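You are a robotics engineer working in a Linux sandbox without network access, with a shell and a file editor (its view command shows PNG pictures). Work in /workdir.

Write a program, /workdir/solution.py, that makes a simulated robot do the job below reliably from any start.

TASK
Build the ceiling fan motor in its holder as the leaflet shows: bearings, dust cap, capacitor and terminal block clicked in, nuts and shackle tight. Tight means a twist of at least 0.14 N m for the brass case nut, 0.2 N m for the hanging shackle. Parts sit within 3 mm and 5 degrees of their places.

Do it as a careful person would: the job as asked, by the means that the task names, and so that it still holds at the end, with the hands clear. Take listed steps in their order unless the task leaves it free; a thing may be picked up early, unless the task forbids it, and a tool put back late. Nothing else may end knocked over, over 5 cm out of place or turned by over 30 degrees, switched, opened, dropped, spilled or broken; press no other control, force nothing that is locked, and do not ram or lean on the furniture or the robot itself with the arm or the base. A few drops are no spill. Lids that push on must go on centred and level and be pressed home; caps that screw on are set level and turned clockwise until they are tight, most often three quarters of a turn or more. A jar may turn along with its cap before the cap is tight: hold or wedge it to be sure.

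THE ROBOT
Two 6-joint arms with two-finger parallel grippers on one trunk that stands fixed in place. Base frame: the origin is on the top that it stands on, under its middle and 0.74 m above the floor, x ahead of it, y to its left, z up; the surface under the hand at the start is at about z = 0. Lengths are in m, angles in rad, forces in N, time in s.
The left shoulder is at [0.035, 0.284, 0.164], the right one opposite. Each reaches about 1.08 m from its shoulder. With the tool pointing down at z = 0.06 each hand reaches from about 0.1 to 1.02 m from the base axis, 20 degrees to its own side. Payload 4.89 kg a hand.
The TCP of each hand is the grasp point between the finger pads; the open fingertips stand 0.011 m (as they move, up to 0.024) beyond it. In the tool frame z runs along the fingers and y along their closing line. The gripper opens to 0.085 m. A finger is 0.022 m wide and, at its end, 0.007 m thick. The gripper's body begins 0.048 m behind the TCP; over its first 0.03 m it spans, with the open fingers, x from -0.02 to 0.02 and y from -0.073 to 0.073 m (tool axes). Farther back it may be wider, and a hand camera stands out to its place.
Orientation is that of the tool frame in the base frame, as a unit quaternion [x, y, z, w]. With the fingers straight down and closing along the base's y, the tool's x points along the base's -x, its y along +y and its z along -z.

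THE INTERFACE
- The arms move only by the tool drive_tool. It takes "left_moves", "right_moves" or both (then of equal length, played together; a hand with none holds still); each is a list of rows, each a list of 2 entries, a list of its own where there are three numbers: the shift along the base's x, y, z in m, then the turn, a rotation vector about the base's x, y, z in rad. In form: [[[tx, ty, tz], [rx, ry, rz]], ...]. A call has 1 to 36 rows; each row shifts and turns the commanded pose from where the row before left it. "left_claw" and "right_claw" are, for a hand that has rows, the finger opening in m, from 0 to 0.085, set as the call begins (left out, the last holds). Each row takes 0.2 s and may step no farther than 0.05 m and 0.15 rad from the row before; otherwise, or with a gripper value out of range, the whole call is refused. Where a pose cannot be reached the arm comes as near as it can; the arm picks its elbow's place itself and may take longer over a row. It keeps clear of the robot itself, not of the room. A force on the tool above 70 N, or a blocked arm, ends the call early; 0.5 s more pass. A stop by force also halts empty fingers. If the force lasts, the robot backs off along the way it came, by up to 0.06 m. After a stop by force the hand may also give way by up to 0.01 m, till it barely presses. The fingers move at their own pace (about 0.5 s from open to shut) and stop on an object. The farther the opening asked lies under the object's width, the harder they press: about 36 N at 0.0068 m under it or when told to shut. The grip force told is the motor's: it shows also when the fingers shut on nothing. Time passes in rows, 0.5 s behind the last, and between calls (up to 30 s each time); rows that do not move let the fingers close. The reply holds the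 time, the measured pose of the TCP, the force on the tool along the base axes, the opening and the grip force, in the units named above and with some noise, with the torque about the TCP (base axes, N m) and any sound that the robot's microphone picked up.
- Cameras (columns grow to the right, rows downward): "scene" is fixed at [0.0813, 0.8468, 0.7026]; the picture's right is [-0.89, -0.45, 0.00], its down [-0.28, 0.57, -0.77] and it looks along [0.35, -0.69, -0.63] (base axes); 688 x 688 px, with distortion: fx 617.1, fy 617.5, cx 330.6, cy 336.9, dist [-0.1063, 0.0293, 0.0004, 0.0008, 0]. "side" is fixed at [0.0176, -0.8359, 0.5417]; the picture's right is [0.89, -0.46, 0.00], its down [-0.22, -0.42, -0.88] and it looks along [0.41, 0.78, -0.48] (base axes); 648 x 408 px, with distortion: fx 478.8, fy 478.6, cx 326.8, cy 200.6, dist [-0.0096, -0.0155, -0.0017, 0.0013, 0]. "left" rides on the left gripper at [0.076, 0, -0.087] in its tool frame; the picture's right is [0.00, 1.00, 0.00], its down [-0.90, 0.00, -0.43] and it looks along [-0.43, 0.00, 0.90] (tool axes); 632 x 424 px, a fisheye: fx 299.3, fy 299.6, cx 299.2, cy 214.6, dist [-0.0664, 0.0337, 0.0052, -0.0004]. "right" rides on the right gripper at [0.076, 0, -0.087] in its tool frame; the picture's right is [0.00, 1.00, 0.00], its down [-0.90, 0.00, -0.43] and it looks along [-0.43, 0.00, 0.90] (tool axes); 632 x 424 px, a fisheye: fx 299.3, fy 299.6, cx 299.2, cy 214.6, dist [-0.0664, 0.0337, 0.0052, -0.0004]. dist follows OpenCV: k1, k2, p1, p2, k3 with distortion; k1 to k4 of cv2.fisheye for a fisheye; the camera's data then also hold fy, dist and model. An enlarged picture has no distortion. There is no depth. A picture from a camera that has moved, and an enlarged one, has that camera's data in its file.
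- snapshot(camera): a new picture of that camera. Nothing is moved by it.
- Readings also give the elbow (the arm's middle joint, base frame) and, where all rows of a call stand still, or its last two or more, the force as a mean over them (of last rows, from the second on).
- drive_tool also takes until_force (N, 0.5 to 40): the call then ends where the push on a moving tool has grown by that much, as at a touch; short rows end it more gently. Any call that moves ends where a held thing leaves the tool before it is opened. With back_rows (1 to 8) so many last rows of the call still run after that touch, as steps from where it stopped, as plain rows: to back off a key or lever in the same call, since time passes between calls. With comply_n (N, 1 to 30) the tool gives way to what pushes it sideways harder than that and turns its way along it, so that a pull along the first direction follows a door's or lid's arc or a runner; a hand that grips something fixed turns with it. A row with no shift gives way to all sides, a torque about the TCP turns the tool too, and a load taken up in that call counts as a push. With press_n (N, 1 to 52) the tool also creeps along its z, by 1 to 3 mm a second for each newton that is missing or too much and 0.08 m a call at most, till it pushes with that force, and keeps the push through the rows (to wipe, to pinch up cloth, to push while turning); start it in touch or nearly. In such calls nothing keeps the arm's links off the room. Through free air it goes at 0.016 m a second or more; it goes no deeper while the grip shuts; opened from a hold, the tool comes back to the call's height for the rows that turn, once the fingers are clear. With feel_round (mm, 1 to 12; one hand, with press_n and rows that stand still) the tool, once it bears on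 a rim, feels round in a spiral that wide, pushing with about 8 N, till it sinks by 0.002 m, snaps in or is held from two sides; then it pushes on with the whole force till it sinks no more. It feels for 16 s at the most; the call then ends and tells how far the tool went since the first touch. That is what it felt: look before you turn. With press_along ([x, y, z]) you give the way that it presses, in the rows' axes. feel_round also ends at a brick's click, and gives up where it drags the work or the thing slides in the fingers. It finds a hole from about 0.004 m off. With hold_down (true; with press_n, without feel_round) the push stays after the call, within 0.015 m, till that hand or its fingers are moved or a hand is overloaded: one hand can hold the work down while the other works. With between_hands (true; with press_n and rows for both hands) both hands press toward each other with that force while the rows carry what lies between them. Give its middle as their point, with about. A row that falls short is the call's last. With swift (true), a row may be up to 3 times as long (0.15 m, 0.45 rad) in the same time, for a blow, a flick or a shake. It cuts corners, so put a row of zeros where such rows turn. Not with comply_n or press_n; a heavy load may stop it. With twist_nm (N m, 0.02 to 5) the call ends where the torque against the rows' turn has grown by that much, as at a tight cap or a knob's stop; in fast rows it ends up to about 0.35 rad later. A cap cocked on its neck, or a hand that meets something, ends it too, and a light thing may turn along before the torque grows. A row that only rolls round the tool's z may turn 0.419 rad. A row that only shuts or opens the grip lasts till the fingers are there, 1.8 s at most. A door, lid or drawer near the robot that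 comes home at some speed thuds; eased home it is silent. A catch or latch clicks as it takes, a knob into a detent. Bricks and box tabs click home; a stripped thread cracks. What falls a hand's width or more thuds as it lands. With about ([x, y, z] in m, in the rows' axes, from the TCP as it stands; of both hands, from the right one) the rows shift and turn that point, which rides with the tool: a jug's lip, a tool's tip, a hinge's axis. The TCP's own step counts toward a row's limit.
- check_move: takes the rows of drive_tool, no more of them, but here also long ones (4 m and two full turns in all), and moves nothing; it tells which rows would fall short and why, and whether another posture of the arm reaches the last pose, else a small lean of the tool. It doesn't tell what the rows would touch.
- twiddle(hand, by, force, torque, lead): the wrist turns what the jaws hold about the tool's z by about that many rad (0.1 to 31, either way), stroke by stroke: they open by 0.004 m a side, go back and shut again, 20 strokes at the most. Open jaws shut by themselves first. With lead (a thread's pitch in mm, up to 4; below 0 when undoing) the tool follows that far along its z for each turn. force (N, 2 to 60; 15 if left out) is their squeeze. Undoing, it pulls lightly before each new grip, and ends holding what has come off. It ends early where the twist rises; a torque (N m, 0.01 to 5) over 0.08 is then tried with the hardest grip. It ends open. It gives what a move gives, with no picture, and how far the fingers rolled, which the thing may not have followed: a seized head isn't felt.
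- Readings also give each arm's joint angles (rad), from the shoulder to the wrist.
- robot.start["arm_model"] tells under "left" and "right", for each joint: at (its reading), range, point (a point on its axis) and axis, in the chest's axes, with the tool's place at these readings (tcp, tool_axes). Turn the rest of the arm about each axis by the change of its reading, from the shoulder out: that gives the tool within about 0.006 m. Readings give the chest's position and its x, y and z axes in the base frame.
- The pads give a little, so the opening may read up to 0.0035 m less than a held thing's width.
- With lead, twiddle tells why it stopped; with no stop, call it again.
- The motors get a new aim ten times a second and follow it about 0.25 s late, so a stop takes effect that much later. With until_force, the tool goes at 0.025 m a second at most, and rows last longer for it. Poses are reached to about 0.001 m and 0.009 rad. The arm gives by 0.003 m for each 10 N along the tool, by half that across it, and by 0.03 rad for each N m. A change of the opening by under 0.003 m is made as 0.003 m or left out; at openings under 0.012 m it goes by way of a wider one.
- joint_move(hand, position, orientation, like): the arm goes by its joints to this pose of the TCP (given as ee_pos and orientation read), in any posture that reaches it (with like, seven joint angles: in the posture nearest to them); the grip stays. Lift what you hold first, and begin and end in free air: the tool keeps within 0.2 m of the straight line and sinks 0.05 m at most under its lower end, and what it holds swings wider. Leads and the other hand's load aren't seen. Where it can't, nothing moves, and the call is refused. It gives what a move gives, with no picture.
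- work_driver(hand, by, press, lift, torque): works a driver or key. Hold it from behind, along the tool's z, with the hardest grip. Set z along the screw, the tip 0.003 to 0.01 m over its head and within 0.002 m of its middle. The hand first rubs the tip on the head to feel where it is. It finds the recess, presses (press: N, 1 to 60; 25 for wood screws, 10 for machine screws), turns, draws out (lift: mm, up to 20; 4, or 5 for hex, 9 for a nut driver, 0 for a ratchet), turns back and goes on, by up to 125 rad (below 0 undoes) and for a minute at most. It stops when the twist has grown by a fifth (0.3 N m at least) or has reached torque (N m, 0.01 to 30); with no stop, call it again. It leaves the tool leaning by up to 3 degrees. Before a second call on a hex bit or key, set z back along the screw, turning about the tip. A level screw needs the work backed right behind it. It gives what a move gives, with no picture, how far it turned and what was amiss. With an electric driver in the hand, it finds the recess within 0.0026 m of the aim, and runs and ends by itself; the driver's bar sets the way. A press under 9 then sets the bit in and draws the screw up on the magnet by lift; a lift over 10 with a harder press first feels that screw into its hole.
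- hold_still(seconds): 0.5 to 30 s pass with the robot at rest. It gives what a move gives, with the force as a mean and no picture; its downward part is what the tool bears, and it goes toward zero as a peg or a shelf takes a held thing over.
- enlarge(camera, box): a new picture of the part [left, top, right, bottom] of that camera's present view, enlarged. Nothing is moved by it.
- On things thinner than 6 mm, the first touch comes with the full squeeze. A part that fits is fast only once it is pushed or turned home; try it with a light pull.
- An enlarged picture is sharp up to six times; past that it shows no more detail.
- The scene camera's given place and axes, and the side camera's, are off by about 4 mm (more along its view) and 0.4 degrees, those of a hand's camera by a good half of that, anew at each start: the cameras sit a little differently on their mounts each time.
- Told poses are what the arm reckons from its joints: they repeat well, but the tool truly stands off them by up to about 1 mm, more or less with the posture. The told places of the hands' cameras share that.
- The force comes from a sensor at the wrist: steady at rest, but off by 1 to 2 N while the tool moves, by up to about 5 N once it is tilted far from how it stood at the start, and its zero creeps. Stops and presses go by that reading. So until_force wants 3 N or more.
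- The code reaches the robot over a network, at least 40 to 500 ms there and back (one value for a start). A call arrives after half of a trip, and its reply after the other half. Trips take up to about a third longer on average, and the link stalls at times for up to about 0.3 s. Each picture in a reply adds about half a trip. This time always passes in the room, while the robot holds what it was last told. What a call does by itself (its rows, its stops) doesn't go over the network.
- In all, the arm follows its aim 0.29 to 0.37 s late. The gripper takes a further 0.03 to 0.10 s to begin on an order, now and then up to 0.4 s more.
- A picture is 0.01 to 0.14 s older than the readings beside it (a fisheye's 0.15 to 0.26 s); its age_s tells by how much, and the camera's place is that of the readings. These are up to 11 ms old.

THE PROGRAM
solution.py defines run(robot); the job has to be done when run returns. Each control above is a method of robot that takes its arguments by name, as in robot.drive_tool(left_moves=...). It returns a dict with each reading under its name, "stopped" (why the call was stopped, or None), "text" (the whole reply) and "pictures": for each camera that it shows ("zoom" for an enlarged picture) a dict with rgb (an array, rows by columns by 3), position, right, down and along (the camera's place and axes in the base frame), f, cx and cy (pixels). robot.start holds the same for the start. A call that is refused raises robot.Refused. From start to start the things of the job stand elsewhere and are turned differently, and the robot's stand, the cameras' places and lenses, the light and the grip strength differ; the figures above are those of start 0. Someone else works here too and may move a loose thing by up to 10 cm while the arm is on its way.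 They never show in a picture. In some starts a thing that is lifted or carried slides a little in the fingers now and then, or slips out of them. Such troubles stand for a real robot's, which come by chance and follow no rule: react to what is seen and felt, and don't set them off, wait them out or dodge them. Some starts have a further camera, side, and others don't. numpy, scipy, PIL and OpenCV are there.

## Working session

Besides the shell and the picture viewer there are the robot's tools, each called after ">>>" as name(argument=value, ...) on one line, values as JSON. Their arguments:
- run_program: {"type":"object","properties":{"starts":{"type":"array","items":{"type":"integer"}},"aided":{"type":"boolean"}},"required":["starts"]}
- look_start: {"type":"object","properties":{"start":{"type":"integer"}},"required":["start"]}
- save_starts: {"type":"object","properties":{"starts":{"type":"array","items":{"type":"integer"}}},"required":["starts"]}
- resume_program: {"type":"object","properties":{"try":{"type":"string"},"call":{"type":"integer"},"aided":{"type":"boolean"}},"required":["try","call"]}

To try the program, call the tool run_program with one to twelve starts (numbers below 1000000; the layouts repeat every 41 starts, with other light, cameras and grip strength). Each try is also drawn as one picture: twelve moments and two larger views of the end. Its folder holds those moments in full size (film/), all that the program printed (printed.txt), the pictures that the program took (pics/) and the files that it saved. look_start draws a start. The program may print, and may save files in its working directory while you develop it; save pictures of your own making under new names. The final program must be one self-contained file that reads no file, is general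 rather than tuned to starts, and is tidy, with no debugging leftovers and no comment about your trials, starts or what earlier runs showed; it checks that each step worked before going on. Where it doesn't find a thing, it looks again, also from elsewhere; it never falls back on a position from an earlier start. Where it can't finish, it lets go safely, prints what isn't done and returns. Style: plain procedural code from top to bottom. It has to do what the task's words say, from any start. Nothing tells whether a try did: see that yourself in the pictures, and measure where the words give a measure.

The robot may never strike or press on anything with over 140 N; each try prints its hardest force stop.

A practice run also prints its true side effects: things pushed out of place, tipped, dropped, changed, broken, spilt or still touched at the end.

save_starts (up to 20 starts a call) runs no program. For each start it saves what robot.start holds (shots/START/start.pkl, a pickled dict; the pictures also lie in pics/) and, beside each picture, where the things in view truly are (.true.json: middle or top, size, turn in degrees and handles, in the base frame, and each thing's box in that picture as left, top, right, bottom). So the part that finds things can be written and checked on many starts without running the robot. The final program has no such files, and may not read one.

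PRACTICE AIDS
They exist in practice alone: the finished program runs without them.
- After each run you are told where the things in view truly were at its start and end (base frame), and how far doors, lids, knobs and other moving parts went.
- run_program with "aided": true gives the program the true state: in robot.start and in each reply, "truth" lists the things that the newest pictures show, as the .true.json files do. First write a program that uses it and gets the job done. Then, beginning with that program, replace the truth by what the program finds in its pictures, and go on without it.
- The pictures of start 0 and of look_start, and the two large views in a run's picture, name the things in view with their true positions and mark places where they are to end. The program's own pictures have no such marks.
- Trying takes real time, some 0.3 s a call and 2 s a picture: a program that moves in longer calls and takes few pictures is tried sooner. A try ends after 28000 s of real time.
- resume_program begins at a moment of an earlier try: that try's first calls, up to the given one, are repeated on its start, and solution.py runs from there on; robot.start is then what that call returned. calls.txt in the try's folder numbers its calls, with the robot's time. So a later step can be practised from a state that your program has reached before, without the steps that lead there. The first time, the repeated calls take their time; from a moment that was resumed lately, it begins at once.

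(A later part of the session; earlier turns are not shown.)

```bash
cd /workdir; cat src/60_grip.py src/70_handle.py
```

```text
# ---------------------------------------------------------------- choosing a grip

# Of each part, in mm: half its width at the grip, the stretch of its height that the pads may touch and how low they
# may reach as it is fitted. Then in degrees the least, the best and the greatest lean of the hand for fitting it.
GRIPS = {'red bearing': (16, 0, 10, 5, (-30, 10, 50)),
         'rotor ring': (6.2, 3, 17, 9, (-30, 0, 30)),
         'stator': (4.9, 116, 148, 100, (-50, 0, 50)),
         'spacer': (10.7, 0, 14, 3, (-60, 40, 60)),
         'cover': (22, 25, 36.5, 26.5, (30, 40, 60)),
         'washer': (8, 0, 2, -4.5, (-20, 0, 30)),
         'nut': (9.9, 16, 28, 14, (0, 0, 0)),
         'blue bearing': (17.5, 0, 11, 5, (20, 40, 60)),
         'dust cap': (25, 0, 11, 1.5, (20, 40, 60)),
         'carrier plate': (9.4, 11, 27.8, 11.5, (0, 30, 60)),
         'terminal block': (15, 0, 11.5, 6, (-40, 0, 40)),
         'capacitor': (12.6, 18, 38, 18, (-50, 0, 50)),
         'sleeve': (9.4, 8, 27, 8, (0, 30, 60)),
         'canopy': (14.8, 56, 68, 57.5, (0, 30, 50)),
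         'shackle': (16.2, 32, 53, 28, (0, 0, 0))}
FINGER_ROOM = 0.004
STEEPEST = np.radians(62)


def stations(kind, T):
    """Where the part can be gripped: a frame whose y is the closing line, the width, and the length along z to touch."""
    half, low, high = np.array(GRIPS[kind][:3]) * MM
    middle, found = (low + high) / 2 * UP, []
    for yaw in range(0, 360, 90 if kind in ('terminal block', 'shackle') else 15):
        R = rot(np.radians(yaw) * UP)
        width = {'terminal block': 0.0154, 'shackle': 0.0266}.get(kind, 2 * half) if yaw % 180 else 2 * half
        for out in (0.0537, -0.0537) if kind == 'rotor ring' else (0,):
            found.append((frame(middle + out * R[:, 1], R), width, high - low))
    if abs(T[2, 2]) < 0.5 and kind in ('nut', 'spacer', 'sleeve', 'capacitor', 'shackle'):
        length, up = W['shapes'][kind]['height'], unit(T[2, :3] * [1, 1, 0])
        found += [(frame(length / 2 * UP, np.c_[cross(way, up), way, up]), length, 0.01) for way in (UP, -UP)]
    return found


def seat_pads(S, width, length, lean, floors, aside):
    """The tool's pose on the part that gives the pads the best touch at a station, and the length of that touch.

    floors: planes (normal, height) in the part's frame that the pads stay above. aside: where on the pads it lies."""
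    R, tip = S[:3, :3] @ downward(0, lean), finger_reach(width)
    x, z = (grid.ravel() * MM for grid in np.meshgrid([aside / MM] if aside else np.arange(-12, 12.1), np.arange(-15, 40, 0.5)))
    corners = box_corners(hand_boxes(width + 2 * FINGER_ROOM, width)[:2]).reshape(-1, 3)
    along = np.linspace(-0.5, 0.5, 25) * length
    across, depth = x[:, None] + along * np.sin(lean), tip - z[:, None] + along * np.cos(lean)
    touching = (abs(across) < 0.0095) * (depth > 0.0025) * (depth < 0.0355)
    for normal, height in floors:
        n = normal @ R
        touching *= ((corners @ n).min() - x * n[0] - z * n[2] + normal @ S[:3, 3] > height - 1e-5)[:, None]
    firm = length * np.mean(touching * np.minimum(1, 0.3 + depth / 0.008), 1)
    i = np.argmax((firm - 0.2 * abs(x) + 0.02 * z + 1) * (firm > 0))
    return frame(S[:3, 3] - R @ (x[i], 0, z[i]), R), length * touching[i].mean()


def grips_on(thing, fitting, thorough):
    """Grips on the part as it lies, each with a cost. With fitting, only those with which it can be fitted.

    With thorough, also those that take it with the pads' edges or high up."""
    kind, grips = thing['kind'], []
    floor, (least, best, most) = GRIPS[kind][3] * MM, GRIPS[kind][4]
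    ground = cloud_of(thing)[:, 2].min() + (floor if kind == 'washer' else 0.0015)
    rises, asides = ((0, 0.005, 0.0115), (0, -0.005, 0.005, -0.008, 0.008)) if thorough else ((0, 0.005), (0,))
    if kind == 'washer':
        rises, asides = (0,), (-0.004,)
    flipped = turned(thing['T'], thing['T'][:3, 0] * np.pi, middle_of(thing))
    for T in (thing['T'], flipped) if kind in REVERSIBLE else (thing['T'],):
        seats = {}
        for S, width, length in stations(kind, T):
            slope, lengthwise = abs(T[2, :3] @ S[:3, 1]), S[2, 2] < 0.9
            for lean in range(least, most + 1, 10) if fitting else range(-170, 181, 10):
                steep = np.pi - tilt_of(T[:3, :3] @ S[:3, :3] @ downward(0, np.radians(lean)))
                if steep > STEEPEST or slope > 0.6 or (fitting and (lengthwise or (kind == 'shackle' and width > 0.03))):
                    continue
                for rise, aside in product(rises, asides):
                    floors = [(T[2, :3], ground + rise - T[2, 3])]
                    floors += [(UP, floor if fitting else 0.0015)] * (abs(lean) < 62 and not lengthwise)
                    key = (lean, rise, aside, width, *np.round(T[2, :3] @ S[:3, :3], 2))
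                    if key not in seats:
                        G, touch = seat_pads(S, width, length, np.radians(lean), floors, aside)
                        seats[key] = inverse(S) @ G, touch
                    G, touch = seats[key]
                    if touch > min(0.002, 0.4 * length) and not (grips and np.allclose(grips[-1]['G'], S @ G)):
                        cost = 0.3 * steep ** 2 + 2 * slope + 20 * rise + 30 * abs(aside) + 0.004 / (touch + 0.002)
                        grips.append(dict(cost=cost + 0.01 * abs(lean - best) * fitting, T=T, S=S, G=S @ G, width=width, lean=lean))
    return grips


def boxes_for(grip):
    return hand_boxes(grip['width'] + 2 * FINGER_ROOM, grip['width'])


def hover_height(thing, T, width):
    """How far the hand has to rise from its grip for the fingertips to be well above the part."""
    tips = moved(T, box_corners(hand_boxes(width)[:2]))[..., 2].min()
    return max(cloud_of(thing)[:, 2].max() - tips + 0.012, 0.03)


def crowding(room):
    """The cost of having so little room."""
    return np.inf if room < 0.0007 else 0.0015 / room


def hand_cost(T, boxes, around):
    """The cost, for its lack of room, of the hand's coming straight down to this pose."""
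    cost = 0
    for z in (0, 0.012, 0.03):
        if cost < np.inf:
            cost = max(cost, crowding(room_at(shifted(T, z * UP), boxes, around, most=0.01)))
    return cost


def arm_fits(hand, T, boxes, around, rise):
    """Tells whether the arm can take this pose, rise from it, and still has a little room to roll."""
    rooms = (arm_room(hand, shifted(T, z * UP), boxes, around) for z in {0, rise / 2, rise})
    return all(room is not None for room in rooms) and abs(joints_for(hand, T)[5]) < JOINT_HIGH[5] - 0.12


def best_goal(hand, grip, goals, around):
    """Of the (cost, pose) goals for the part the one that suits this grip best: (cost, pose of the tool)."""
    boxes, options, best = boxes_for(grip), [], (np.inf, None)
    for cost, goal in goals:
        T = goal @ grip['G']
        q = joints_for(hand, T)
        if q is not None:
            options.append((cost + 0.1 * abs(q[5]) + 0.1 * abs(q[4] - np.pi / 2), T))
    for cost, T in sorted(options, key=lambda option: option[0]):
        if cost + crowding(0.008) < best[0]:
            cost += hand_cost(T, boxes, around)
            if cost < best[0] and arm_fits(hand, T, boxes, around, 0.09):
                best = (cost, T)
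    return best


def misses_like(T):
    """How often a grip with about this pose of the tool has gone wrong."""
    return sum(norm((T - M)[:3, 3]) < 0.02 and T[:3, 2] @ M[:3, 2] > 0.9 and abs(T[:3, 1] @ M[:3, 1]) > 0.85 for M in W['misses'])


def plan_grip(thing, goals_for, fitting, thorough=False):
    """The best hand and grip to take the part from where it lies to one of its goals; None if there is none."""
    arounds = {(hand, park): scene(hand, [thing], park) for hand in HANDS for park in range(len(PARKS))}
    own, costs = np.float32(thinned(form_of(thing)['cloud'], 1500).T), hand_costs(middle_of(thing))
    options = [(grip['cost'] + missed + costs[hand] + 0.3 * (W['parked'][OTHER[hand]] != park), hand, park, grip)
               for grip in grips_on(thing, fitting, thorough) for missed in [misses_like(grip['T'] @ grip['G'])]
               for hand, park in arounds]
    ends, best = {}, dict(cost=np.inf)
    for cost, hand, park, grip in sorted(options, key=lambda option: option[0]):
        G, T, boxes, around = grip['G'], grip['T'] @ grip['G'], boxes_for(grip), arounds[hand, park]
        key = (hand, park, *np.round(np.r_[inverse(G)[:3, 3] * 10, G[2, :3], G[0, :3] * (thing['kind'] in KEYED)], 3))
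        if cost + grip.get('crowding', 0.15) + ends.get(key, (0.3,))[0] >= best['cost']:
            continue
        if 'crowding' not in grip:
            nearly_shut = hand_boxes(grip['width'] + 2 * FINGER_ROOM, grip['width'] + 0.003)
            grip['crowding'] = hand_cost(T, boxes, around) if hand_gap(G, nearly_shut, own, 0.002) > 0.0005 else np.inf
        cost += grip['crowding']
        if cost < best['cost'] and arm_fits(hand, T, boxes, around, hover_height(thing, T, grip['width'])):
            if key not in ends:
                ends[key] = best_goal(hand, grip, goals_for(hand, grip, around), around)
            if cost + ends[key][0] < best['cost']:
                best = dict(grip, hand=hand, park=park, goal=ends[key][1] @ inverse(G), cost=cost + ends[key][0])
    return best if 'hand' in best else None


def free_spots(thing):
    """For each hand the places on the bench with the most room for setting the part down."""
    tree, spots = cKDTree(scene('right', [thing])['points'][:2].T), {}
    grid = np.array([(x, y, 0) for x in np.arange(0.2, 0.63, 0.015) for y in np.arange(-0.5, 0.45, 0.015)])
    grid = grid[[within_reach('part', spot + (0.06, 0, 0)) and within_reach('part', spot - (0, 0.05, 0)) for spot in grid]]
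    room, edge = tree.query(grid[:, :2])[0] - form_of(thing)['size'], W['case']['T'][1, 3] + BENCH_SIDES[0]
    for hand in HANDS:
        reach = norm((grid * MIRROR[hand] - SHOULDER)[:, :2])
        cost = (0.015 / np.clip(room, 1e-4, 0.06) + 5 * np.maximum(0, abs(reach - 0.48) - 0.12) + 0.5 * norm(grid - middle_of(thing))
                + 3 * np.maximum(0, (grid * MIRROR[hand])[:, 1] - 0.1) + 6 * np.maximum(0, edge + 0.16 - grid[:, 1]))
        spots[hand] = []
        for i in np.argsort(cost):
            if len(spots[hand]) < 3 and room[i] > 0.012 and all(norm(grid[i] - spot) > 0.06 for _, spot in spots[hand]):
                spots[hand].append((cost[i], grid[i]))
    return spots


def plan_move(thing):
    """A plan to set the part down at a free place: upright, or else on its side so that it can be stood up next."""
    kind, spots, boxes = thing['kind'], free_spots(thing), hand_boxes(0.04)
    places = {}
    for hand in HANDS:
        around = scene(hand, [thing], 0)
        places[hand] = [(cost, spot, R) for cost, spot in spots[hand] for R in rest_axes(UPRIGHT, 360, 30)]
        for cost, spot, R in list(places[hand]) if len(KINDS[kind][3]) > 1 else ():
            T = frame(spot + R @ (0.025, 0, 0.025), R @ downward(0, -0.6))
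            if hand_cost(T, boxes, around) < 0.2 and arm_fits(hand, T, boxes, around, 0.05) and norm(spot - middle_of(thing)) > 0.02:
                places[hand] += [(cost + 3, spot, R @ rot(ON_SIDE) @ rot(turn * UP)) for turn in (0, np.pi)]

    def goals_for(hand, grip, around):
        S = grip['S'][:3, :3]
        roll = rot(-heading(S[:, 0] if S[2, 2] > 0.9 else S[:, 2]) * UP)
        return [(cost, resting(kind, R @ roll, spot)) for cost, spot, R in places[hand]
                if (R @ roll @ grip['G'][:3, :3])[2, 2] < -np.cos(STEEPEST) and abs(R[2] @ roll @ S[:, 1]) < 0.1]

    return plan_grip(thing, goals_for, False) or plan_grip(thing, goals_for, False, True)


# ---------------------------------------------------------------- picking up and setting down

def lower(hand, T, force=5, step=0.002):
    """Lowers the tool to the pose, or till it meets something. Tells how far above the pose it has ended."""
    glide(hand, T, step, until_force=force)
    return tool(hand)[2, 3] - T[2, 3]


def rise(hand, height, **options):
    return glide(hand, shifted(W['aim'][hand], height * UP), 0.012, **options)


def set_fingers(hand, width):
    drive(hand, [], claw=width, wait=4)


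def shut_on(hand, kind, width):
    """Grips a part: a washer gently, lest it flips, and the rubber sleeve so lightly that it stays round."""
    if kind == 'sleeve':
        for squeeze in (0.0012, 0.0016, 0.002):
            set_fingers(hand, width + FINGER_ROOM)
            set_fingers(hand, width - squeeze)
            log('sleeve', mm(squeeze), mm(opening(hand)), grip_force(hand))
            if grip_force(hand) > 1.8:
                break
    else:
        for claw in (0.0175, 0.0135) if kind == 'washer' else (0,):
            set_fingers(hand, claw)


def gripping(hand, kind, width, give):
    """Tells whether the fingers stand on a part of this width, or of up to give less."""
    return -give < opening(hand) - width < 0.0028 and (grip_force(hand) > 4 or kind == 'sleeve')


def holding(hand):
    """Makes sure that the part is still between the fingers."""
    thing = W['held'][hand]
    if thing['slipped'] or not gripping(hand, thing['kind'], thing['width'], 0.0025):
        raise Missing(f"the {thing['kind']} has left the fingers")


def look_again(hand, thing):
    """Makes sure, from just above it, that the part still lies as it was measured."""
    form = form_of(thing)
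    pics = [screened(photo(hand, middle_of(thing), form['size'] + 0.01), thing)]
    here, best = (fit(form, T, pics, (1, 1, 0.2, 0.3, 0.3, 2), reaches=(1, 0.7, 0.5, 0.35))
                  for T in (thing['T'], search(form, [thing['T']], pics, 0.008, 0.5 * MM)[0][1]))
    scores = [match(form, T, pics, alone=False) for T in (here, best)]
    log('hover', thing['kind'], pics[0].get('name'), np.round(scores, 2), 'here', mm(here[:3, 3] - thing['T'][:3, 3]), deg(rotvec(here[:3, :3] @ thing['T'][:3, :3].T)), 'best', mm(best[:3, 3] - thing['T'][:3, 3]))
    T = best if scores[1] > scores[0] + 0.12 else here
    if max(scores) < 0.3 or apart(T, thing['T'])[0] > 0.0035:
        raise Missing(f"the {thing['kind']} has been moved")
    thing['T'] = T


def pick_up(thing, plan):
    hand, wide = plan['hand'], plan['width'] + 2 * FINGER_ROOM
    thing['T'] = plan['T']
    height = hover_height(thing, thing['T'] @ plan['G'], plan['width'])
    make_way(hand, plan['park'])
    W['misses'].append(thing['T'] @ plan['G'])
    travel(hand, shifted(thing['T'] @ plan['G'], height * UP), claw=wide, wait=2)
    look_again(hand, thing)
    grasp = thing['T'] @ plan['G']
    heights = [height, *np.arange(height - 0.002, 0.01, -0.004), 0.008, 0.006, 0.004, 0.002, 0]
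    if drive(hand, [shifted(grasp, z * UP) for z in heights], until_force=6) and apart(tool(hand), grasp)[0] > 0.002:
        rise(hand, height)
        raise Missing(f"the fingers met something at the {thing['kind']}")
    settle(hand, grasp)
    off = moved(inverse(tool(hand)), grasp[:3, 3])
    shut_on(hand, thing['kind'], plan['width'])
    log('gripped', mm(off), 'width', mm(opening(hand)), mm(plan['width']), W['reading'][hand + '_grasp_force'], force_on(hand))
    if not gripping(hand, thing['kind'], plan['width'], 0.007):
        set_fingers(hand, wide)
        rise(hand, height)
        raise Missing(f"the fingers missed the {thing['kind']}")
    W['misses'].pop()
    thing.update(grip=shifted(inverse(plan['G']), 0.5 * off * (1, 0, 1)), width=opening(hand), wide=wide, slipped=False)
    W['held'][hand] = thing
    rise(hand, 0.045, wait=1)
    holding(hand)


def look_in_hand(hand):
    """Measures how the part sits in the fingers. Tells whether it has slid or turned in them."""
    thing = W['held'][hand]
    holding(hand)
    form, T, closing = form_of(thing), tool(hand) @ thing['grip'], tool(hand)[:3, 1]
    middle = moved(T, form['middle'])
    pics = [photo(hand, middle, form['size'] + 0.012)]
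    ray = unit(middle - pics[0]['eye'])
    axes = np.c_[unit(cross(closing, ray)), closing, unit(ray - closing * (ray @ closing))]
    large, reaches = form['size'] > 0.04, (1.5, 1, 0.7, 0.5, 0.35, 0.25)
    F = fit(form, T, pics, (1, 2, 0.3 if large else 0.03, 0.3, 0.5 if large else 0.1, 0.3), axes, reaches)
    poses = [shifted(turned(T, angle * closing, middle), -drop * UP)
             for angle in np.radians(np.arange(-30, 31, 3)) for drop in (-0.003, 0, 0.003, 0.006, 0.01)]
    slid = max((fit(form, S, pics, (2, 2, 1 if large else 0.2, 1, 3, 1), axes, reaches)
                for _, S in search(form, poses, pics, 0.003, 0.5 * MM)[:8]), key=lambda S: evidence(form, S, pics))
    for name, S in (('in hand', F), ('  slid', slid)):
        log(name, pics[0]['name'], round(match(form, T, pics), 2), round(match(form, S, pics), 2), round(evidence(form, S, pics)), mm((moved(S, form['middle']) - middle) @ tool(hand)[:3, :3]), deg(rotvec(S[:3, :3] @ T[:3, :3].T) @ tool(hand)[:3, :3]))
    if match(form, slid, pics) > match(form, F, pics) + 0.1 and evidence(form, slid, pics) > 1.3 * evidence(form, F, pics):
        F = slid
    if thing['kind'] == 'sleeve' and match(form, F, pics) < 0.3:
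        thing['slipped'] = True
        holding(hand)
    thing['grip'] = inverse(tool(hand)) @ (turned_to_marks('holes', F, pics, 5) if thing['kind'] == 'cover' else F)
    return F is slid or match(form, F, pics) < 0.25


def carrying(hand, T):
    """The pose of the tool that puts the part it holds at this pose."""
    return T @ inverse(W['held'][hand]['grip'])


def let_go(hand):
    """Opens the fingers and notes where the part is."""
    thing = W['held'].pop(hand)
    thing['T'] = tool(hand) @ thing['grip']
    set_fingers(hand, thing['wide'])
    return thing


def within_room(hand, goals):
    """Of the (cost, pose) goals for the held part the best that the hand has room for; None if there is none."""
    thing = W['held'][hand]
    T = best_goal(hand, dict(G=inverse(thing['grip']), width=thing['width']), goals, scene(hand))[1]
    return None if T is None else T @ thing['grip']


def landing(hand, T):
    """The pose T for setting the held part down or, if the hand has no room there, one turned from it or at a free place."""
    thing = W['held'][hand]
    middle, shifts = moved(T, form_of(thing)['middle']), [(0, np.zeros(3))]
    if thing['kind'] not in ('washer', 'stator'):
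        foot = np.r_[middle[:2], moved(T, form_of(thing)['cloud'])[:, 2].min()]
        shifts += [(2 + cost, spot - foot) for cost, spot in free_spots(thing)[hand]]
    best = within_room(hand, [(cost + 4 * abs(yaw), shifted(turned(T, yaw * UP, middle), shift))
                              for cost, shift in shifts for yaw in np.arange(-3, 3.1, 0.5)])
    return T if best is None else best


def set_down(hand, T):
    travel(hand, carrying(hand, shifted(T, 0.03 * UP)))
    if look_in_hand(hand):
        T = landing(hand, T)
        travel(hand, carrying(hand, shifted(T, 0.03 * UP)))
    if lower(hand, carrying(hand, shifted(T, 0.006 * UP)), 5, 0.003) > 0.002:
        W['things'].append(dict(kind='lump', T=frame(moved(T, form_of(W['held'][hand])['middle']) * (1, 1, 0))))
        raise Trouble('something lies in the way')
    short = lower(hand, carrying(hand, shifted(T, -0.004 * UP)), 3.5, 0.001)
    log('set down', mm(short - 0.004))
    thing = let_go(hand)
    thing.update(T=T, sure=False)
    rise(hand, hover_height(thing, tool(hand), thing['wide']))
```

```bash
cd /workdir; cat src/80_fit.py
```

```text
# ---------------------------------------------------------------- fitting a part

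# Of each part: what it goes onto and, as heights of its foot over that thing's origin in mm, from where it is lowered,
# where it may catch on the way, below which it may be let go, how low the hand must be able to take it, and its home.
FITS = {'red bearing': ('case', 31, [27], 25, 23.5, 21),
        'rotor ring': ('case', 48, [44, 41], 38.5, 37.5, 34),
        'stator': ('case', 43, [39, 31], 27, 23, 22),
        'spacer': ('shaft', 181, [177, 94], 85, 60, 59.8),
        'cover': ('case', 181, [62, 51], 49, 44, 44),
        'washer': ('stud', 67, [64], 60, 56, 48.5),
        'nut': ('stud in washer', 67, [64], 60, 55, 50.5),
        'blue bearing': ('shaft', 181, [177, 94, 81], 85, 77, 74),
        'dust cap': ('shaft', 181, [167, 84, 81], 82, 77, 75.5),
        'carrier plate': ('shaft', 181, [177], 140, 94, 94),
        'terminal block': ('carrier plate', 12, [8], 7, 4, 3),
        'capacitor': ('carrier plate', 14, [10], 9, 4, 3),
        'sleeve': ('shaft', 181, [177], 150, 122, 121.8),
        'canopy': ('shaft', 181, [139, 123, 97], 105, 95, 94.8),
        'shackle': ('shaft', 181, [177], 175, 168, 162.8)}
POCKETS = {'terminal block': (-24, 0), 'capacitor': (25, 0)}

# Parts that must not be felt into place: rubbing on the shaft's end, they would lever the parts below out of their seats.
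LEVERING = ('carrier plate', 'sleeve', 'canopy', 'shackle')

# Parts that click in: the fingers' opening for pressing on them and the height of their top, in mm.
CLICKS = {'red bearing': (18, 10), 'blue bearing': (21, 11), 'dust cap': (26, 12), 'terminal block': (6, 17), 'capacitor': (17, 38)}

# Parts that screw on, and the twist in N m that makes them tight.
THREADS = {'nut': 0.14, 'shackle': 0.2}


def fitted(kind):
    return [thing for thing in known(kind) if not thing.get('loose')]


def target_for(kind):
    """What the next part of this kind goes onto, as it is known so far."""
    name = FITS[kind][0]
    if name.startswith('stud'):
        return dict(kind=name, T=W['case']['T'] @ frame(np.r_[STUDS[len(fitted(kind))], 0] * MM))
    return dict(kind=name, T=W['case']['T']) if name == 'shaft' else fitted(name)[0]


def seat(kind, target, height, yaw=0.):
    """The part's pose on its target with its foot at this height in mm."""
    return target['T'] @ frame(np.r_[POCKETS.get(kind, (0, 0)), height] * MM, rot(yaw * UP))


def yaws_for(kind):
    return np.radians(np.arange(0, 360, {'cover': 120, 'terminal block': 180}.get(kind, 15)))


def lookouts(hand, T):
    """Two poses side by side, straight above the given one, where the open hand has room."""
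    boxes, around = hand_boxes(0.085), scene(hand)
    for height in np.arange(0.02, 0.2, 0.01):
        poses = [shifted(T, height * UP + side * T[:3, 1]) for side in (-0.016, 0, 0.016)]
        if all(room_at(P, boxes, around) > 0.012 for P in poses):
            break
    return poses


def play_of(kind):
    """How far sideways a thing in the holder may be found from its place. The carrier plate turns with the shaft."""
    return 0.008 if kind in POCKETS else 0.004


def measure(thing, pics, rises=(0,)):
    """Measures a thing in the holder, near where it is thought to be. Tells how well it matches."""
    form, kind, T = form_of(thing), thing['kind'], thing['T']
    pics, poses = [screened(pic, thing) for pic in pics], [T]
    if kind in ('carrier plate', 'terminal block', 'capacitor', 'canopy'):
        poses += [turned(T, 0.035 * level(angle)) for angle in np.arange(6) * np.pi / 3]
    if kind in ('carrier plate', 'terminal block', 'shackle'):
        span = 90 if kind == 'shackle' else 12
        poses = [turned(P, yaw * UP) for P in poses for yaw in np.radians(np.arange(-span, span + 1, 3))]
    if kind == 'shaft':
        poses, rises = [shifted(T, (x, y, 0)) for x, y in product((-0.002, 0, 0.002), repeat=2)], (-1.5, 0, 1.5)
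    tilt = 0.1 if kind in ('case', 'stud', 'stud in washer') else 1
    found = [T] + [P for _, P in search(form, poses, pics, play_of(kind), 0.4 * MM, np.array(rises) * MM)[:3]]
    found = [fit(form, P, pics, (1, 1, 0.2 if len(rises) == 1 else 1, tilt, tilt, 2), reaches=(0.8, 0.6, 0.45, 0.35, 0.25, 0.2))
             for P in found]
    T = max(found, key=lambda P: match(form, P, pics, alone=False) - 10 * apart(P, thing['T'])[0])
    if kind == 'case':
        T = turned_to_marks('studs', T, pics, 8)
    log('sight', kind, pics[0].get('name'), round(match(form, T, pics, alone=False), 2), mm(moved(T, form['middle']) - middle_of(thing)), deg(rotvec(T[:3, :3] @ thing['T'][:3, :3].T)))
    thing['T'] = T
    return match(form, T, pics, alone=False)


def pictures_from(hand, poses, thing):
    pics = []
    for T in poses:
        travel(hand, T, claw=0.085)
        pics.append(photo(hand, middle_of(thing), form_of(thing)['size'] + 0.008))
    return pics


def take_aim(hand, T, target):
    """Measures what a part goes onto, with the hand turned as it will be at pose T. The motor has play in its holder."""
    pics = pictures_from(hand, lookouts(hand, T)[::2], target)
    before, middle = target['T'], middle_of(target)
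    if measure(target, pics) < 0.3:
        target['T'] = before
        raise Trouble(f"the {target['kind']} cannot be made out")
    ray = moved(target['T'], form_of(target)['height'] * UP) - np.mean([pic['eye'] for pic in pics], 0)
    target['T'] = shifted(target['T'], ray * (middle - middle_of(target))[2] / ray[2])
    for thing in W['things'] if target['kind'] != 'carrier plate' else ():
        if thing['kind'] in (*FITS, 'case') and not thing.get('loose') and thing is not target:
            thing['T'] = shifted(thing['T'], middle_of(target) - middle)


def foot_height(hand, target):
    return moved(inverse(target['T']), (tool(hand) @ W['held'][hand]['grip'])[:3, 3])[2] / MM


def slide_on(hand, kind, target, yaw):
    """Lowers the held part on its way home till it is held up, slowly where it may catch. Tells its height."""
    _, _, catches, _, lowest, home = FITS[kind]
    for force in (5, 7, 7):
        heights = [foot_height(hand, target)]
        while heights[-1] > home - 2:
            heights.append(heights[-1] - (1 if any(-2 < heights[-1] - z < 6 for z in catches + [lowest, home]) else 3.5))
        drive(hand, [carrying(hand, seat(kind, target, z, yaw)) for z in heights[1:]], wait=1, until_force=force)
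        height = foot_height(hand, target)
        log('slid to', round(height, 1), force_on(hand))
        if height < lowest + 1.5 or height > heights[0] - 1:
            break
    return height


def insert(hand, kind, target, yaw):
    """Brings the held part over its target and lowers it till it is safe to let go."""
    _, start, _, safe, lowest, _ = FITS[kind]
    travel(hand, carrying(hand, seat(kind, target, start + 20, yaw)), wait=2)
    if look_in_hand(hand) and (kind == 'shackle' or within_room(hand, [(0, seat(kind, target, lowest + 2, yaw))]) is None):
        raise Trouble(f'the {kind} has slid in the fingers')
    above = carrying(hand, seat(kind, target, start, yaw))
    glide(hand, above, 0.004, until_force=6, wait=1)
    settle(hand, above)
    for _ in range(3):
        height = slide_on(hand, kind, target, yaw)
        holding(hand)
        if height < safe or kind in LEVERING:
            break
        before = tool(hand)
        drive(hand, [], wait=4, press_n=8, feel_round=3, press_along=[0, 0, -1])
        log('felt', mm(tool(hand)[:3, 3] - before[:3, 3]))
        if foot_height(hand, target) > height - 1.5:
            break
        target = dict(target, T=shifted(target['T'], (tool(hand) - before)[:3, 3] * (1, 1, 0)))
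    if foot_height(hand, target) > safe:
        raise Trouble(f'the {kind} does not go in')


def press_pose(hand, thing, centre, width):
    """The pose with the most room in which the fingertips bear on the centre of the part's top."""
    around, yaw = scene(hand, [thing]), heading(W['aim'][hand][:3, 1]) + np.pi / 2
    stances = [(0, aside * MM) for aside in (0, 3, -3, 6, -6)]
    stances += [(lean, -0.011 * np.sign(lean)) for lean in np.outer(np.arange(0.1, 1.01, 0.1), (1, -1)).ravel()]
    poses = []
    for lean, aside in stances:
        R = downward(yaw, lean)
        T = frame(centre - R @ (aside, 0, finger_reach(width)), R)
        if arm_room(hand, T, hand_boxes(width), around) is not None:
            gaps = [hand_gap(shifted(T, z * UP), hand_boxes(wide, width), around['points'], 0.003)
                    for z, wide in ((0, width), (0.014, opening(hand)))]
            poses.append((min(0.0015, *gaps), T))
    if not poses:
        raise Trouble(f"no way to press on the {thing['kind']}")
    log('press pose', [round(p[0] * 1000, 1) for p in poses[:9]], deg(np.pi - tilt_of(max(poses, key=lambda item: item[0])[1])), mm(max(p[0] for p in poses)))
    return max(poses, key=lambda item: item[0])[1]


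def bear_down(hand, zero, forces, **options):
    """Presses down with each of the forces in turn, giving way to what pushes the tool sideways."""
    for force in forces:
        aside = np.clip((force_on(hand) - zero) * 0.15, -1.2, 1.2) * (MM, MM, 0)
        drive(hand, [shifted(W['aim'][hand], aside)], wait=7, press_n=force, press_along=[0, 0, -1], **options)


def press_home(hand, thing, home, forces):
    """Presses on the part's top with both fingertips. Tells how far above its home it then is, in mm."""
    width, top = np.array(CLICKS[thing['kind']]) * MM
    T = press_pose(hand, thing, moved(home, top * UP), width)
    rise(hand, max(0.002, T[2, 3] + 0.014 - W['aim'][hand][2, 3]))
    glide(hand, shifted(T, 0.014 * UP), 0.008, until_force=6)
    set_fingers(hand, width)
    zero = force_on(hand)
    log('press touch', mm(lower(hand, shifted(T, -0.004 * UP), 4, 0.001) - 0.004))
    bear_down(hand, zero, forces)
    log('pressed', mm(tool(hand)[:3, 3] - T[:3, 3]))
    glide(hand, shifted(T, 0.004 * UP), 0.003, wait=1)
    height = lower(hand, shifted(T, -0.004 * UP), 4, 0.001) - 0.004
    glide(hand, shifted(T, 0.012 * UP), 0.004)
    log('height after press', mm(height), W['heard'])
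    return height / MM


def click_in(hand, thing, home):
    """Presses the part till it is heard to snap in, or sits as low as it does when it has."""
    for forces in ((18, 32, 32), (20, 34, 45)):
        height = press_home(hand, thing, home, forces)
        if W['heard'] and height < 2.5:
            return
    if height > 0.3:
        raise Trouble(f"the {thing['kind']} does not click in")


def window(hand, T, width, around):
    """How far the tool can roll round its axis from this pose: anticlockwise and clockwise."""
    boxes, ends = hand_boxes(width + 2 * FINGER_ROOM, width), []
    for way in (-0.1, 0.1):
        angle = 0
        while True:
            P = turned(T, (angle + way) * T[:3, 2])
            if not arm_fits(hand, P, boxes, around, 0) or room_at(P, boxes, around, most=0.005) < 0.002:
                break
            angle += way
        ends.append(abs(angle))
    return ends


def roll(hand, T, start, end, step, claw, **options):
    """Sets the fingers at pose T rolled clockwise by start, then rolls on to end. Tells whether it was stopped."""
    angles = np.r_[start, start, np.linspace(start, end, int(abs(end - start) / step) + 2)]
    return drive(hand, [turned(T, angle * T[:3, 2]) for angle in angles], claw, **options)


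def twist_on(hand):
    return W['reading'][hand + '_torque'][2]


def upright_at(spot, tips, width, R):
    """The tool's pose straight over the spot, turned like R, with its fingertips at this height in mm."""
    return frame((*spot[:2], tips * MM + finger_reach(width)), downward(heading(R[:, 1]) + np.pi / 2))


def turn_nut_down(hand, nut, grasp, T, back, ahead):
    """Turns the nut down its stud stroke by stroke, and at last in small steps. Tells the twists it met.

    grasp: where the hand holds it. T: where it takes hold anew. back, ahead: how far it has room to roll."""
    angle, rolled, twists, stops, zeros = 0., 0., np.zeros(1), 0, [twist_on(hand)]
    tight = THREADS['nut']
    while rolled < 60 and (twists > 0.08).sum() < 20:
        if angle > ahead - 0.1:
            if grasp is not T:
                drive(hand, [], claw=nut['wide'], wait=3)
                glide(hand, turned(T, angle * T[:3, 2]), 0.002)
            roll(hand, T, angle, -back, 0.4, nut['wide'])
            grasp, angle = T, -back
            zeros.append(twist_on(hand))
        seated, before = max(twists[-3:]) > 0.08, joints_of(hand)[5]
        end = min(ahead, angle + (0.25 if seated else np.pi))
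        stopped = roll(hand, grasp, angle, end, 0.07 if seated else 0.3, 0., wait=2, twist_nm=0.3 if seated else 0.14)
        gone = (joints_of(hand)[5] - before) * MIRROR[hand][1]
        angle, rolled = angle + gone, rolled + max(gone, 0.1)
        stopped = bool(stopped) and 'torque' in stopped
        twists, stops = np.r_[twists, 0.1 if stopped else twist_on(hand) - np.mean(zeros)], stops + (stopped and seated)
        log('rolled', round(rolled, 2), 'twist', round(twists[-1], 3), stops, mm(opening(hand)), force_on(hand))
        if abs(opening(hand) - nut['width']) > 0.004:
            raise Missing('the nut has left the fingers')
        if max(twists) > 1.2 * tight and ((twists > 1.45 * tight).sum() + stops > 1 or (twists > 0.08).sum() > 9):
            break
    return max(*twists, 0.3 * (stops > 2))


def screw_nut(hand, nut):
    """Screws the nut on till it is tight, and lets go of it."""
    grasp = W['aim'][hand]
    T = upright_at(grasp[:3, 3], 69.5, nut['width'], grasp[:3, :3])
    if W['held'].pop(hand, None) and np.pi - tilt_of(grasp) > 0.035:
        grasp = T = upright_at((grasp @ nut['grip'])[:3, 3], 69.5, nut['width'], grasp[:3, :3])
        set_fingers(hand, nut['wide'])
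        glide(hand, T, 0.002)
    nut['hold'] = T
    try:
        back, ahead = window(hand, T, nut['width'], scene(hand, [nut]))
        log('window', back, ahead)
        if back + ahead < 0.6:
            raise Trouble('no room to turn the nut')
        twist = turn_nut_down(hand, nut, grasp, T, back, ahead)
    finally:
        set_fingers(hand, nut['wide'])
    if twist < THREADS['nut']:
        raise Trouble(f'the nut took a twist of only {twist:.2f} N m')


def over_shackle(hand, shackle, turn, tips):
    """Takes the open hand over the shackle, with its closing line at this angle to the pin and room to roll on.

    Gives the pose at which its fingertips are at the given height in mm, and that room."""
    poses = [upright_at(middle_of(shackle), tips, 0.025, shackle['T'][:3, :3] @ rot((turn + half) * UP)) for half in (0, np.pi)]
    T, room = max([(T, window(hand, T, 0.034, scene(hand, [shackle]))[1]) for T in poses], key=lambda item: item[1])
    travel(hand, shifted(T, (0.245 - tips * MM) * UP), claw=0.042)
    return T, room


def run_down(hand, shackle, T, strokes):
    """Runs the shackle down by half turns. The fingers drive it loosely, so that they do not lever on the shaft."""
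    back, ahead = window(hand, T, 0.034, scene(hand, [shackle]))
    log('window', back, ahead)
    if back + ahead < np.pi:
        raise Trouble('no room to turn the shackle')
    end, zero = min(ahead, np.pi), joints_of(hand)[5]
    for goal, claw in [(min(end, 0.5), 0.)] + [(end, 0.0265), (end - np.pi, 0.042)] * strokes:
        for _ in range(3):
            if not roll(hand, T, (joints_of(hand)[5] - zero) * MIRROR[hand][1], goal, 0.4, claw):
                break
        log('stroke', round(goal, 1), mm(opening(hand)), force_on(hand))


def reach_canopy(hand):
    """Sets a fingertip on the canopy at each side of its boss. Gives the pose to withdraw to and the force's zero."""
    top, around = moved(fitted('canopy')[0]['T'], 0.054 * UP), scene(hand)
    for lean, yaw in product((64, 60), (80, 70, 90, 60, 100, 50, 110, 120)):
        R = downward(-np.radians(yaw) * MIRROR[hand][1], -np.radians(lean))
        T = frame(top - R @ (0.011, 0, finger_reach(0.054)), R)
        away = shifted(T, 0.008 * UP - 0.14 * R[:, 2])
        if joints_for(hand, T) is not None and route(hand, W['aim'][hand], away, hand_boxes(0.085, 0.054), around):
            travel(hand, away, claw=0.054)
            stopped, zero = glide(hand, shifted(T, 0.008 * UP), 0.01, until_force=6, wait=3), force_on(hand)
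            if stopped or lower(hand, shifted(T, -0.006 * UP), 4, 0.001) > 0.011:
                glide(hand, away, 0.01)
                raise Trouble('the fingers met something at the canopy')
            return away, zero
    raise Trouble('the canopy cannot be held')


def wind_up(hand, room):
    """Turns the gripped shackle in small steps till it is well tight or the shaft slips. Tells the twist it takes."""
    zero, twists = twist_on(hand), [0.] * 3
    while len(twists) - 3 < room / 0.12 - 1 and np.mean(twists[-3:]) < 1.4 * THREADS['shackle']:
        drive(hand, [turned(W['aim'][hand], -angle * UP) for angle in (0.06, 0.12)])
        twists.append(twist_on(hand) - zero)
        log('twist', round(twists[-1], 3), mm(opening(hand)), mm(tool(hand)[:3, 3]), force_on(hand), force_on(OTHER[hand]))
    return max(np.convolve(twists, np.ones(3) / 3))


def pull_tight(hand, shackle, hold):
    """Turns the shackle by its cheeks, while both hands press so that friction holds the shaft. Tells the twist.

    hold: the force on the canopy. It is raised by steps and kept low, lest a part that has clicked in comes out."""
    (T, room), other = over_shackle(hand, shackle, 0, shackle['T'][2, 3] / MM + 48.5), OTHER[hand]
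    (away, other_zero), twist = reach_canopy(other), 0.
    try:
        lower(hand, T, 5, 0.004)
        drive(hand, [], wait=3)
        zero = force_on(hand)
        set_fingers(hand, 0.)
        log('cheeks', mm(opening(hand)), mm(tool(hand)[:3, 3] - T[:3, 3]), zero, force_on(hand), other_zero, force_on(other), room)
        if gripping(hand, 'shackle', 0.0264, 0.002):
            bear_down(other, other_zero, (12, 22, hold), hold_down=True)
            bear_down(hand, zero, (15, 30, 43, 43))
            twist = wind_up(hand, room)
            bear_down(hand, zero, (20, 2))
    finally:
        set_fingers(hand, 0.042)
        rise(hand, 0.04)
        rise(other, 0.02)
        glide(other, away)
    return twist


def screw_shackle(hand, shackle):
    """Screws the shackle on till it is tight, and lets go of it."""
    home, twist = shackle['home'], 0.
    if hand in W['held']:
        let_go(hand)
        T = upright_at(home[:3, 3], 196, 0.025, tool(hand)[:3, :3])
        glide(hand, T, 0.002)
        settle(hand, T)
        run_down(hand, shackle, T, 9)
    for hold in (26, 30, 33, 36):
        if step_back(hand, shackle) == 'gone':
            raise Missing('the shackle is not on the shaft')
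        height = (shackle['T'] - home)[2, 3] / MM
        log('shackle height', round(height, 1), deg(heading(shackle['T'][:3, 0])))
        if height < 1.2:
            twist = max(twist, pull_tight(hand, shackle, hold))
            if twist > 1.2 * THREADS['shackle']:
                return
        else:
            T = over_shackle(hand, shackle, np.pi / 2, 196)[0]
            if lower(hand, T, 5, 0.004) < 0.002:
                run_down(hand, shackle, T, int(height / 0.75) + 2)
    if twist < THREADS['shackle']:
        raise Trouble(f'the shackle took a twist of only {twist:.2f} N m')


def make_fast(hand, thing):
    """Screws the part tight, clicks it in or just lets go of it, as its kind asks."""
    if thing['kind'] == 'nut':
        screw_nut(hand, thing)
    elif thing['kind'] == 'shackle':
        screw_shackle(hand, thing)
    elif hand in W['held']:
        let_go(hand)
    if thing['kind'] in CLICKS:
        click_in(hand, thing, thing['home'])
    thing['fast'] = True


def verdict(thing, pics):
    """Tells whether the pictures show a part that was put in as 'home', as sitting 'high' in its place, or as 'gone'."""
    thing['T'] = thing['home']
    before, score = middle_of(thing), measure(thing, pics, np.arange(-2, 9))
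    off = middle_of(thing) - before
    if score < 0.4 or norm(off[:2]) > play_of(thing['kind']):
        return 'gone'
    if abs(off[2]) > 0.0027 or tilt_of(thing['T']) > 0.07:
        return 'high'
    if thing['kind'] != 'shackle':
        thing['T'] = shifted(thing['T'], -off[2] * UP)
    return 'home'


def step_back(hand, thing):
    """Backs away from the part just put in and tells how it sits."""
    thing['T'] = thing['home']
    poses = lookouts(hand, W['aim'][hand])
    glide(hand, poses[1], 0.012)
    return verdict(thing, pictures_from(hand, poses[::2], thing))
```

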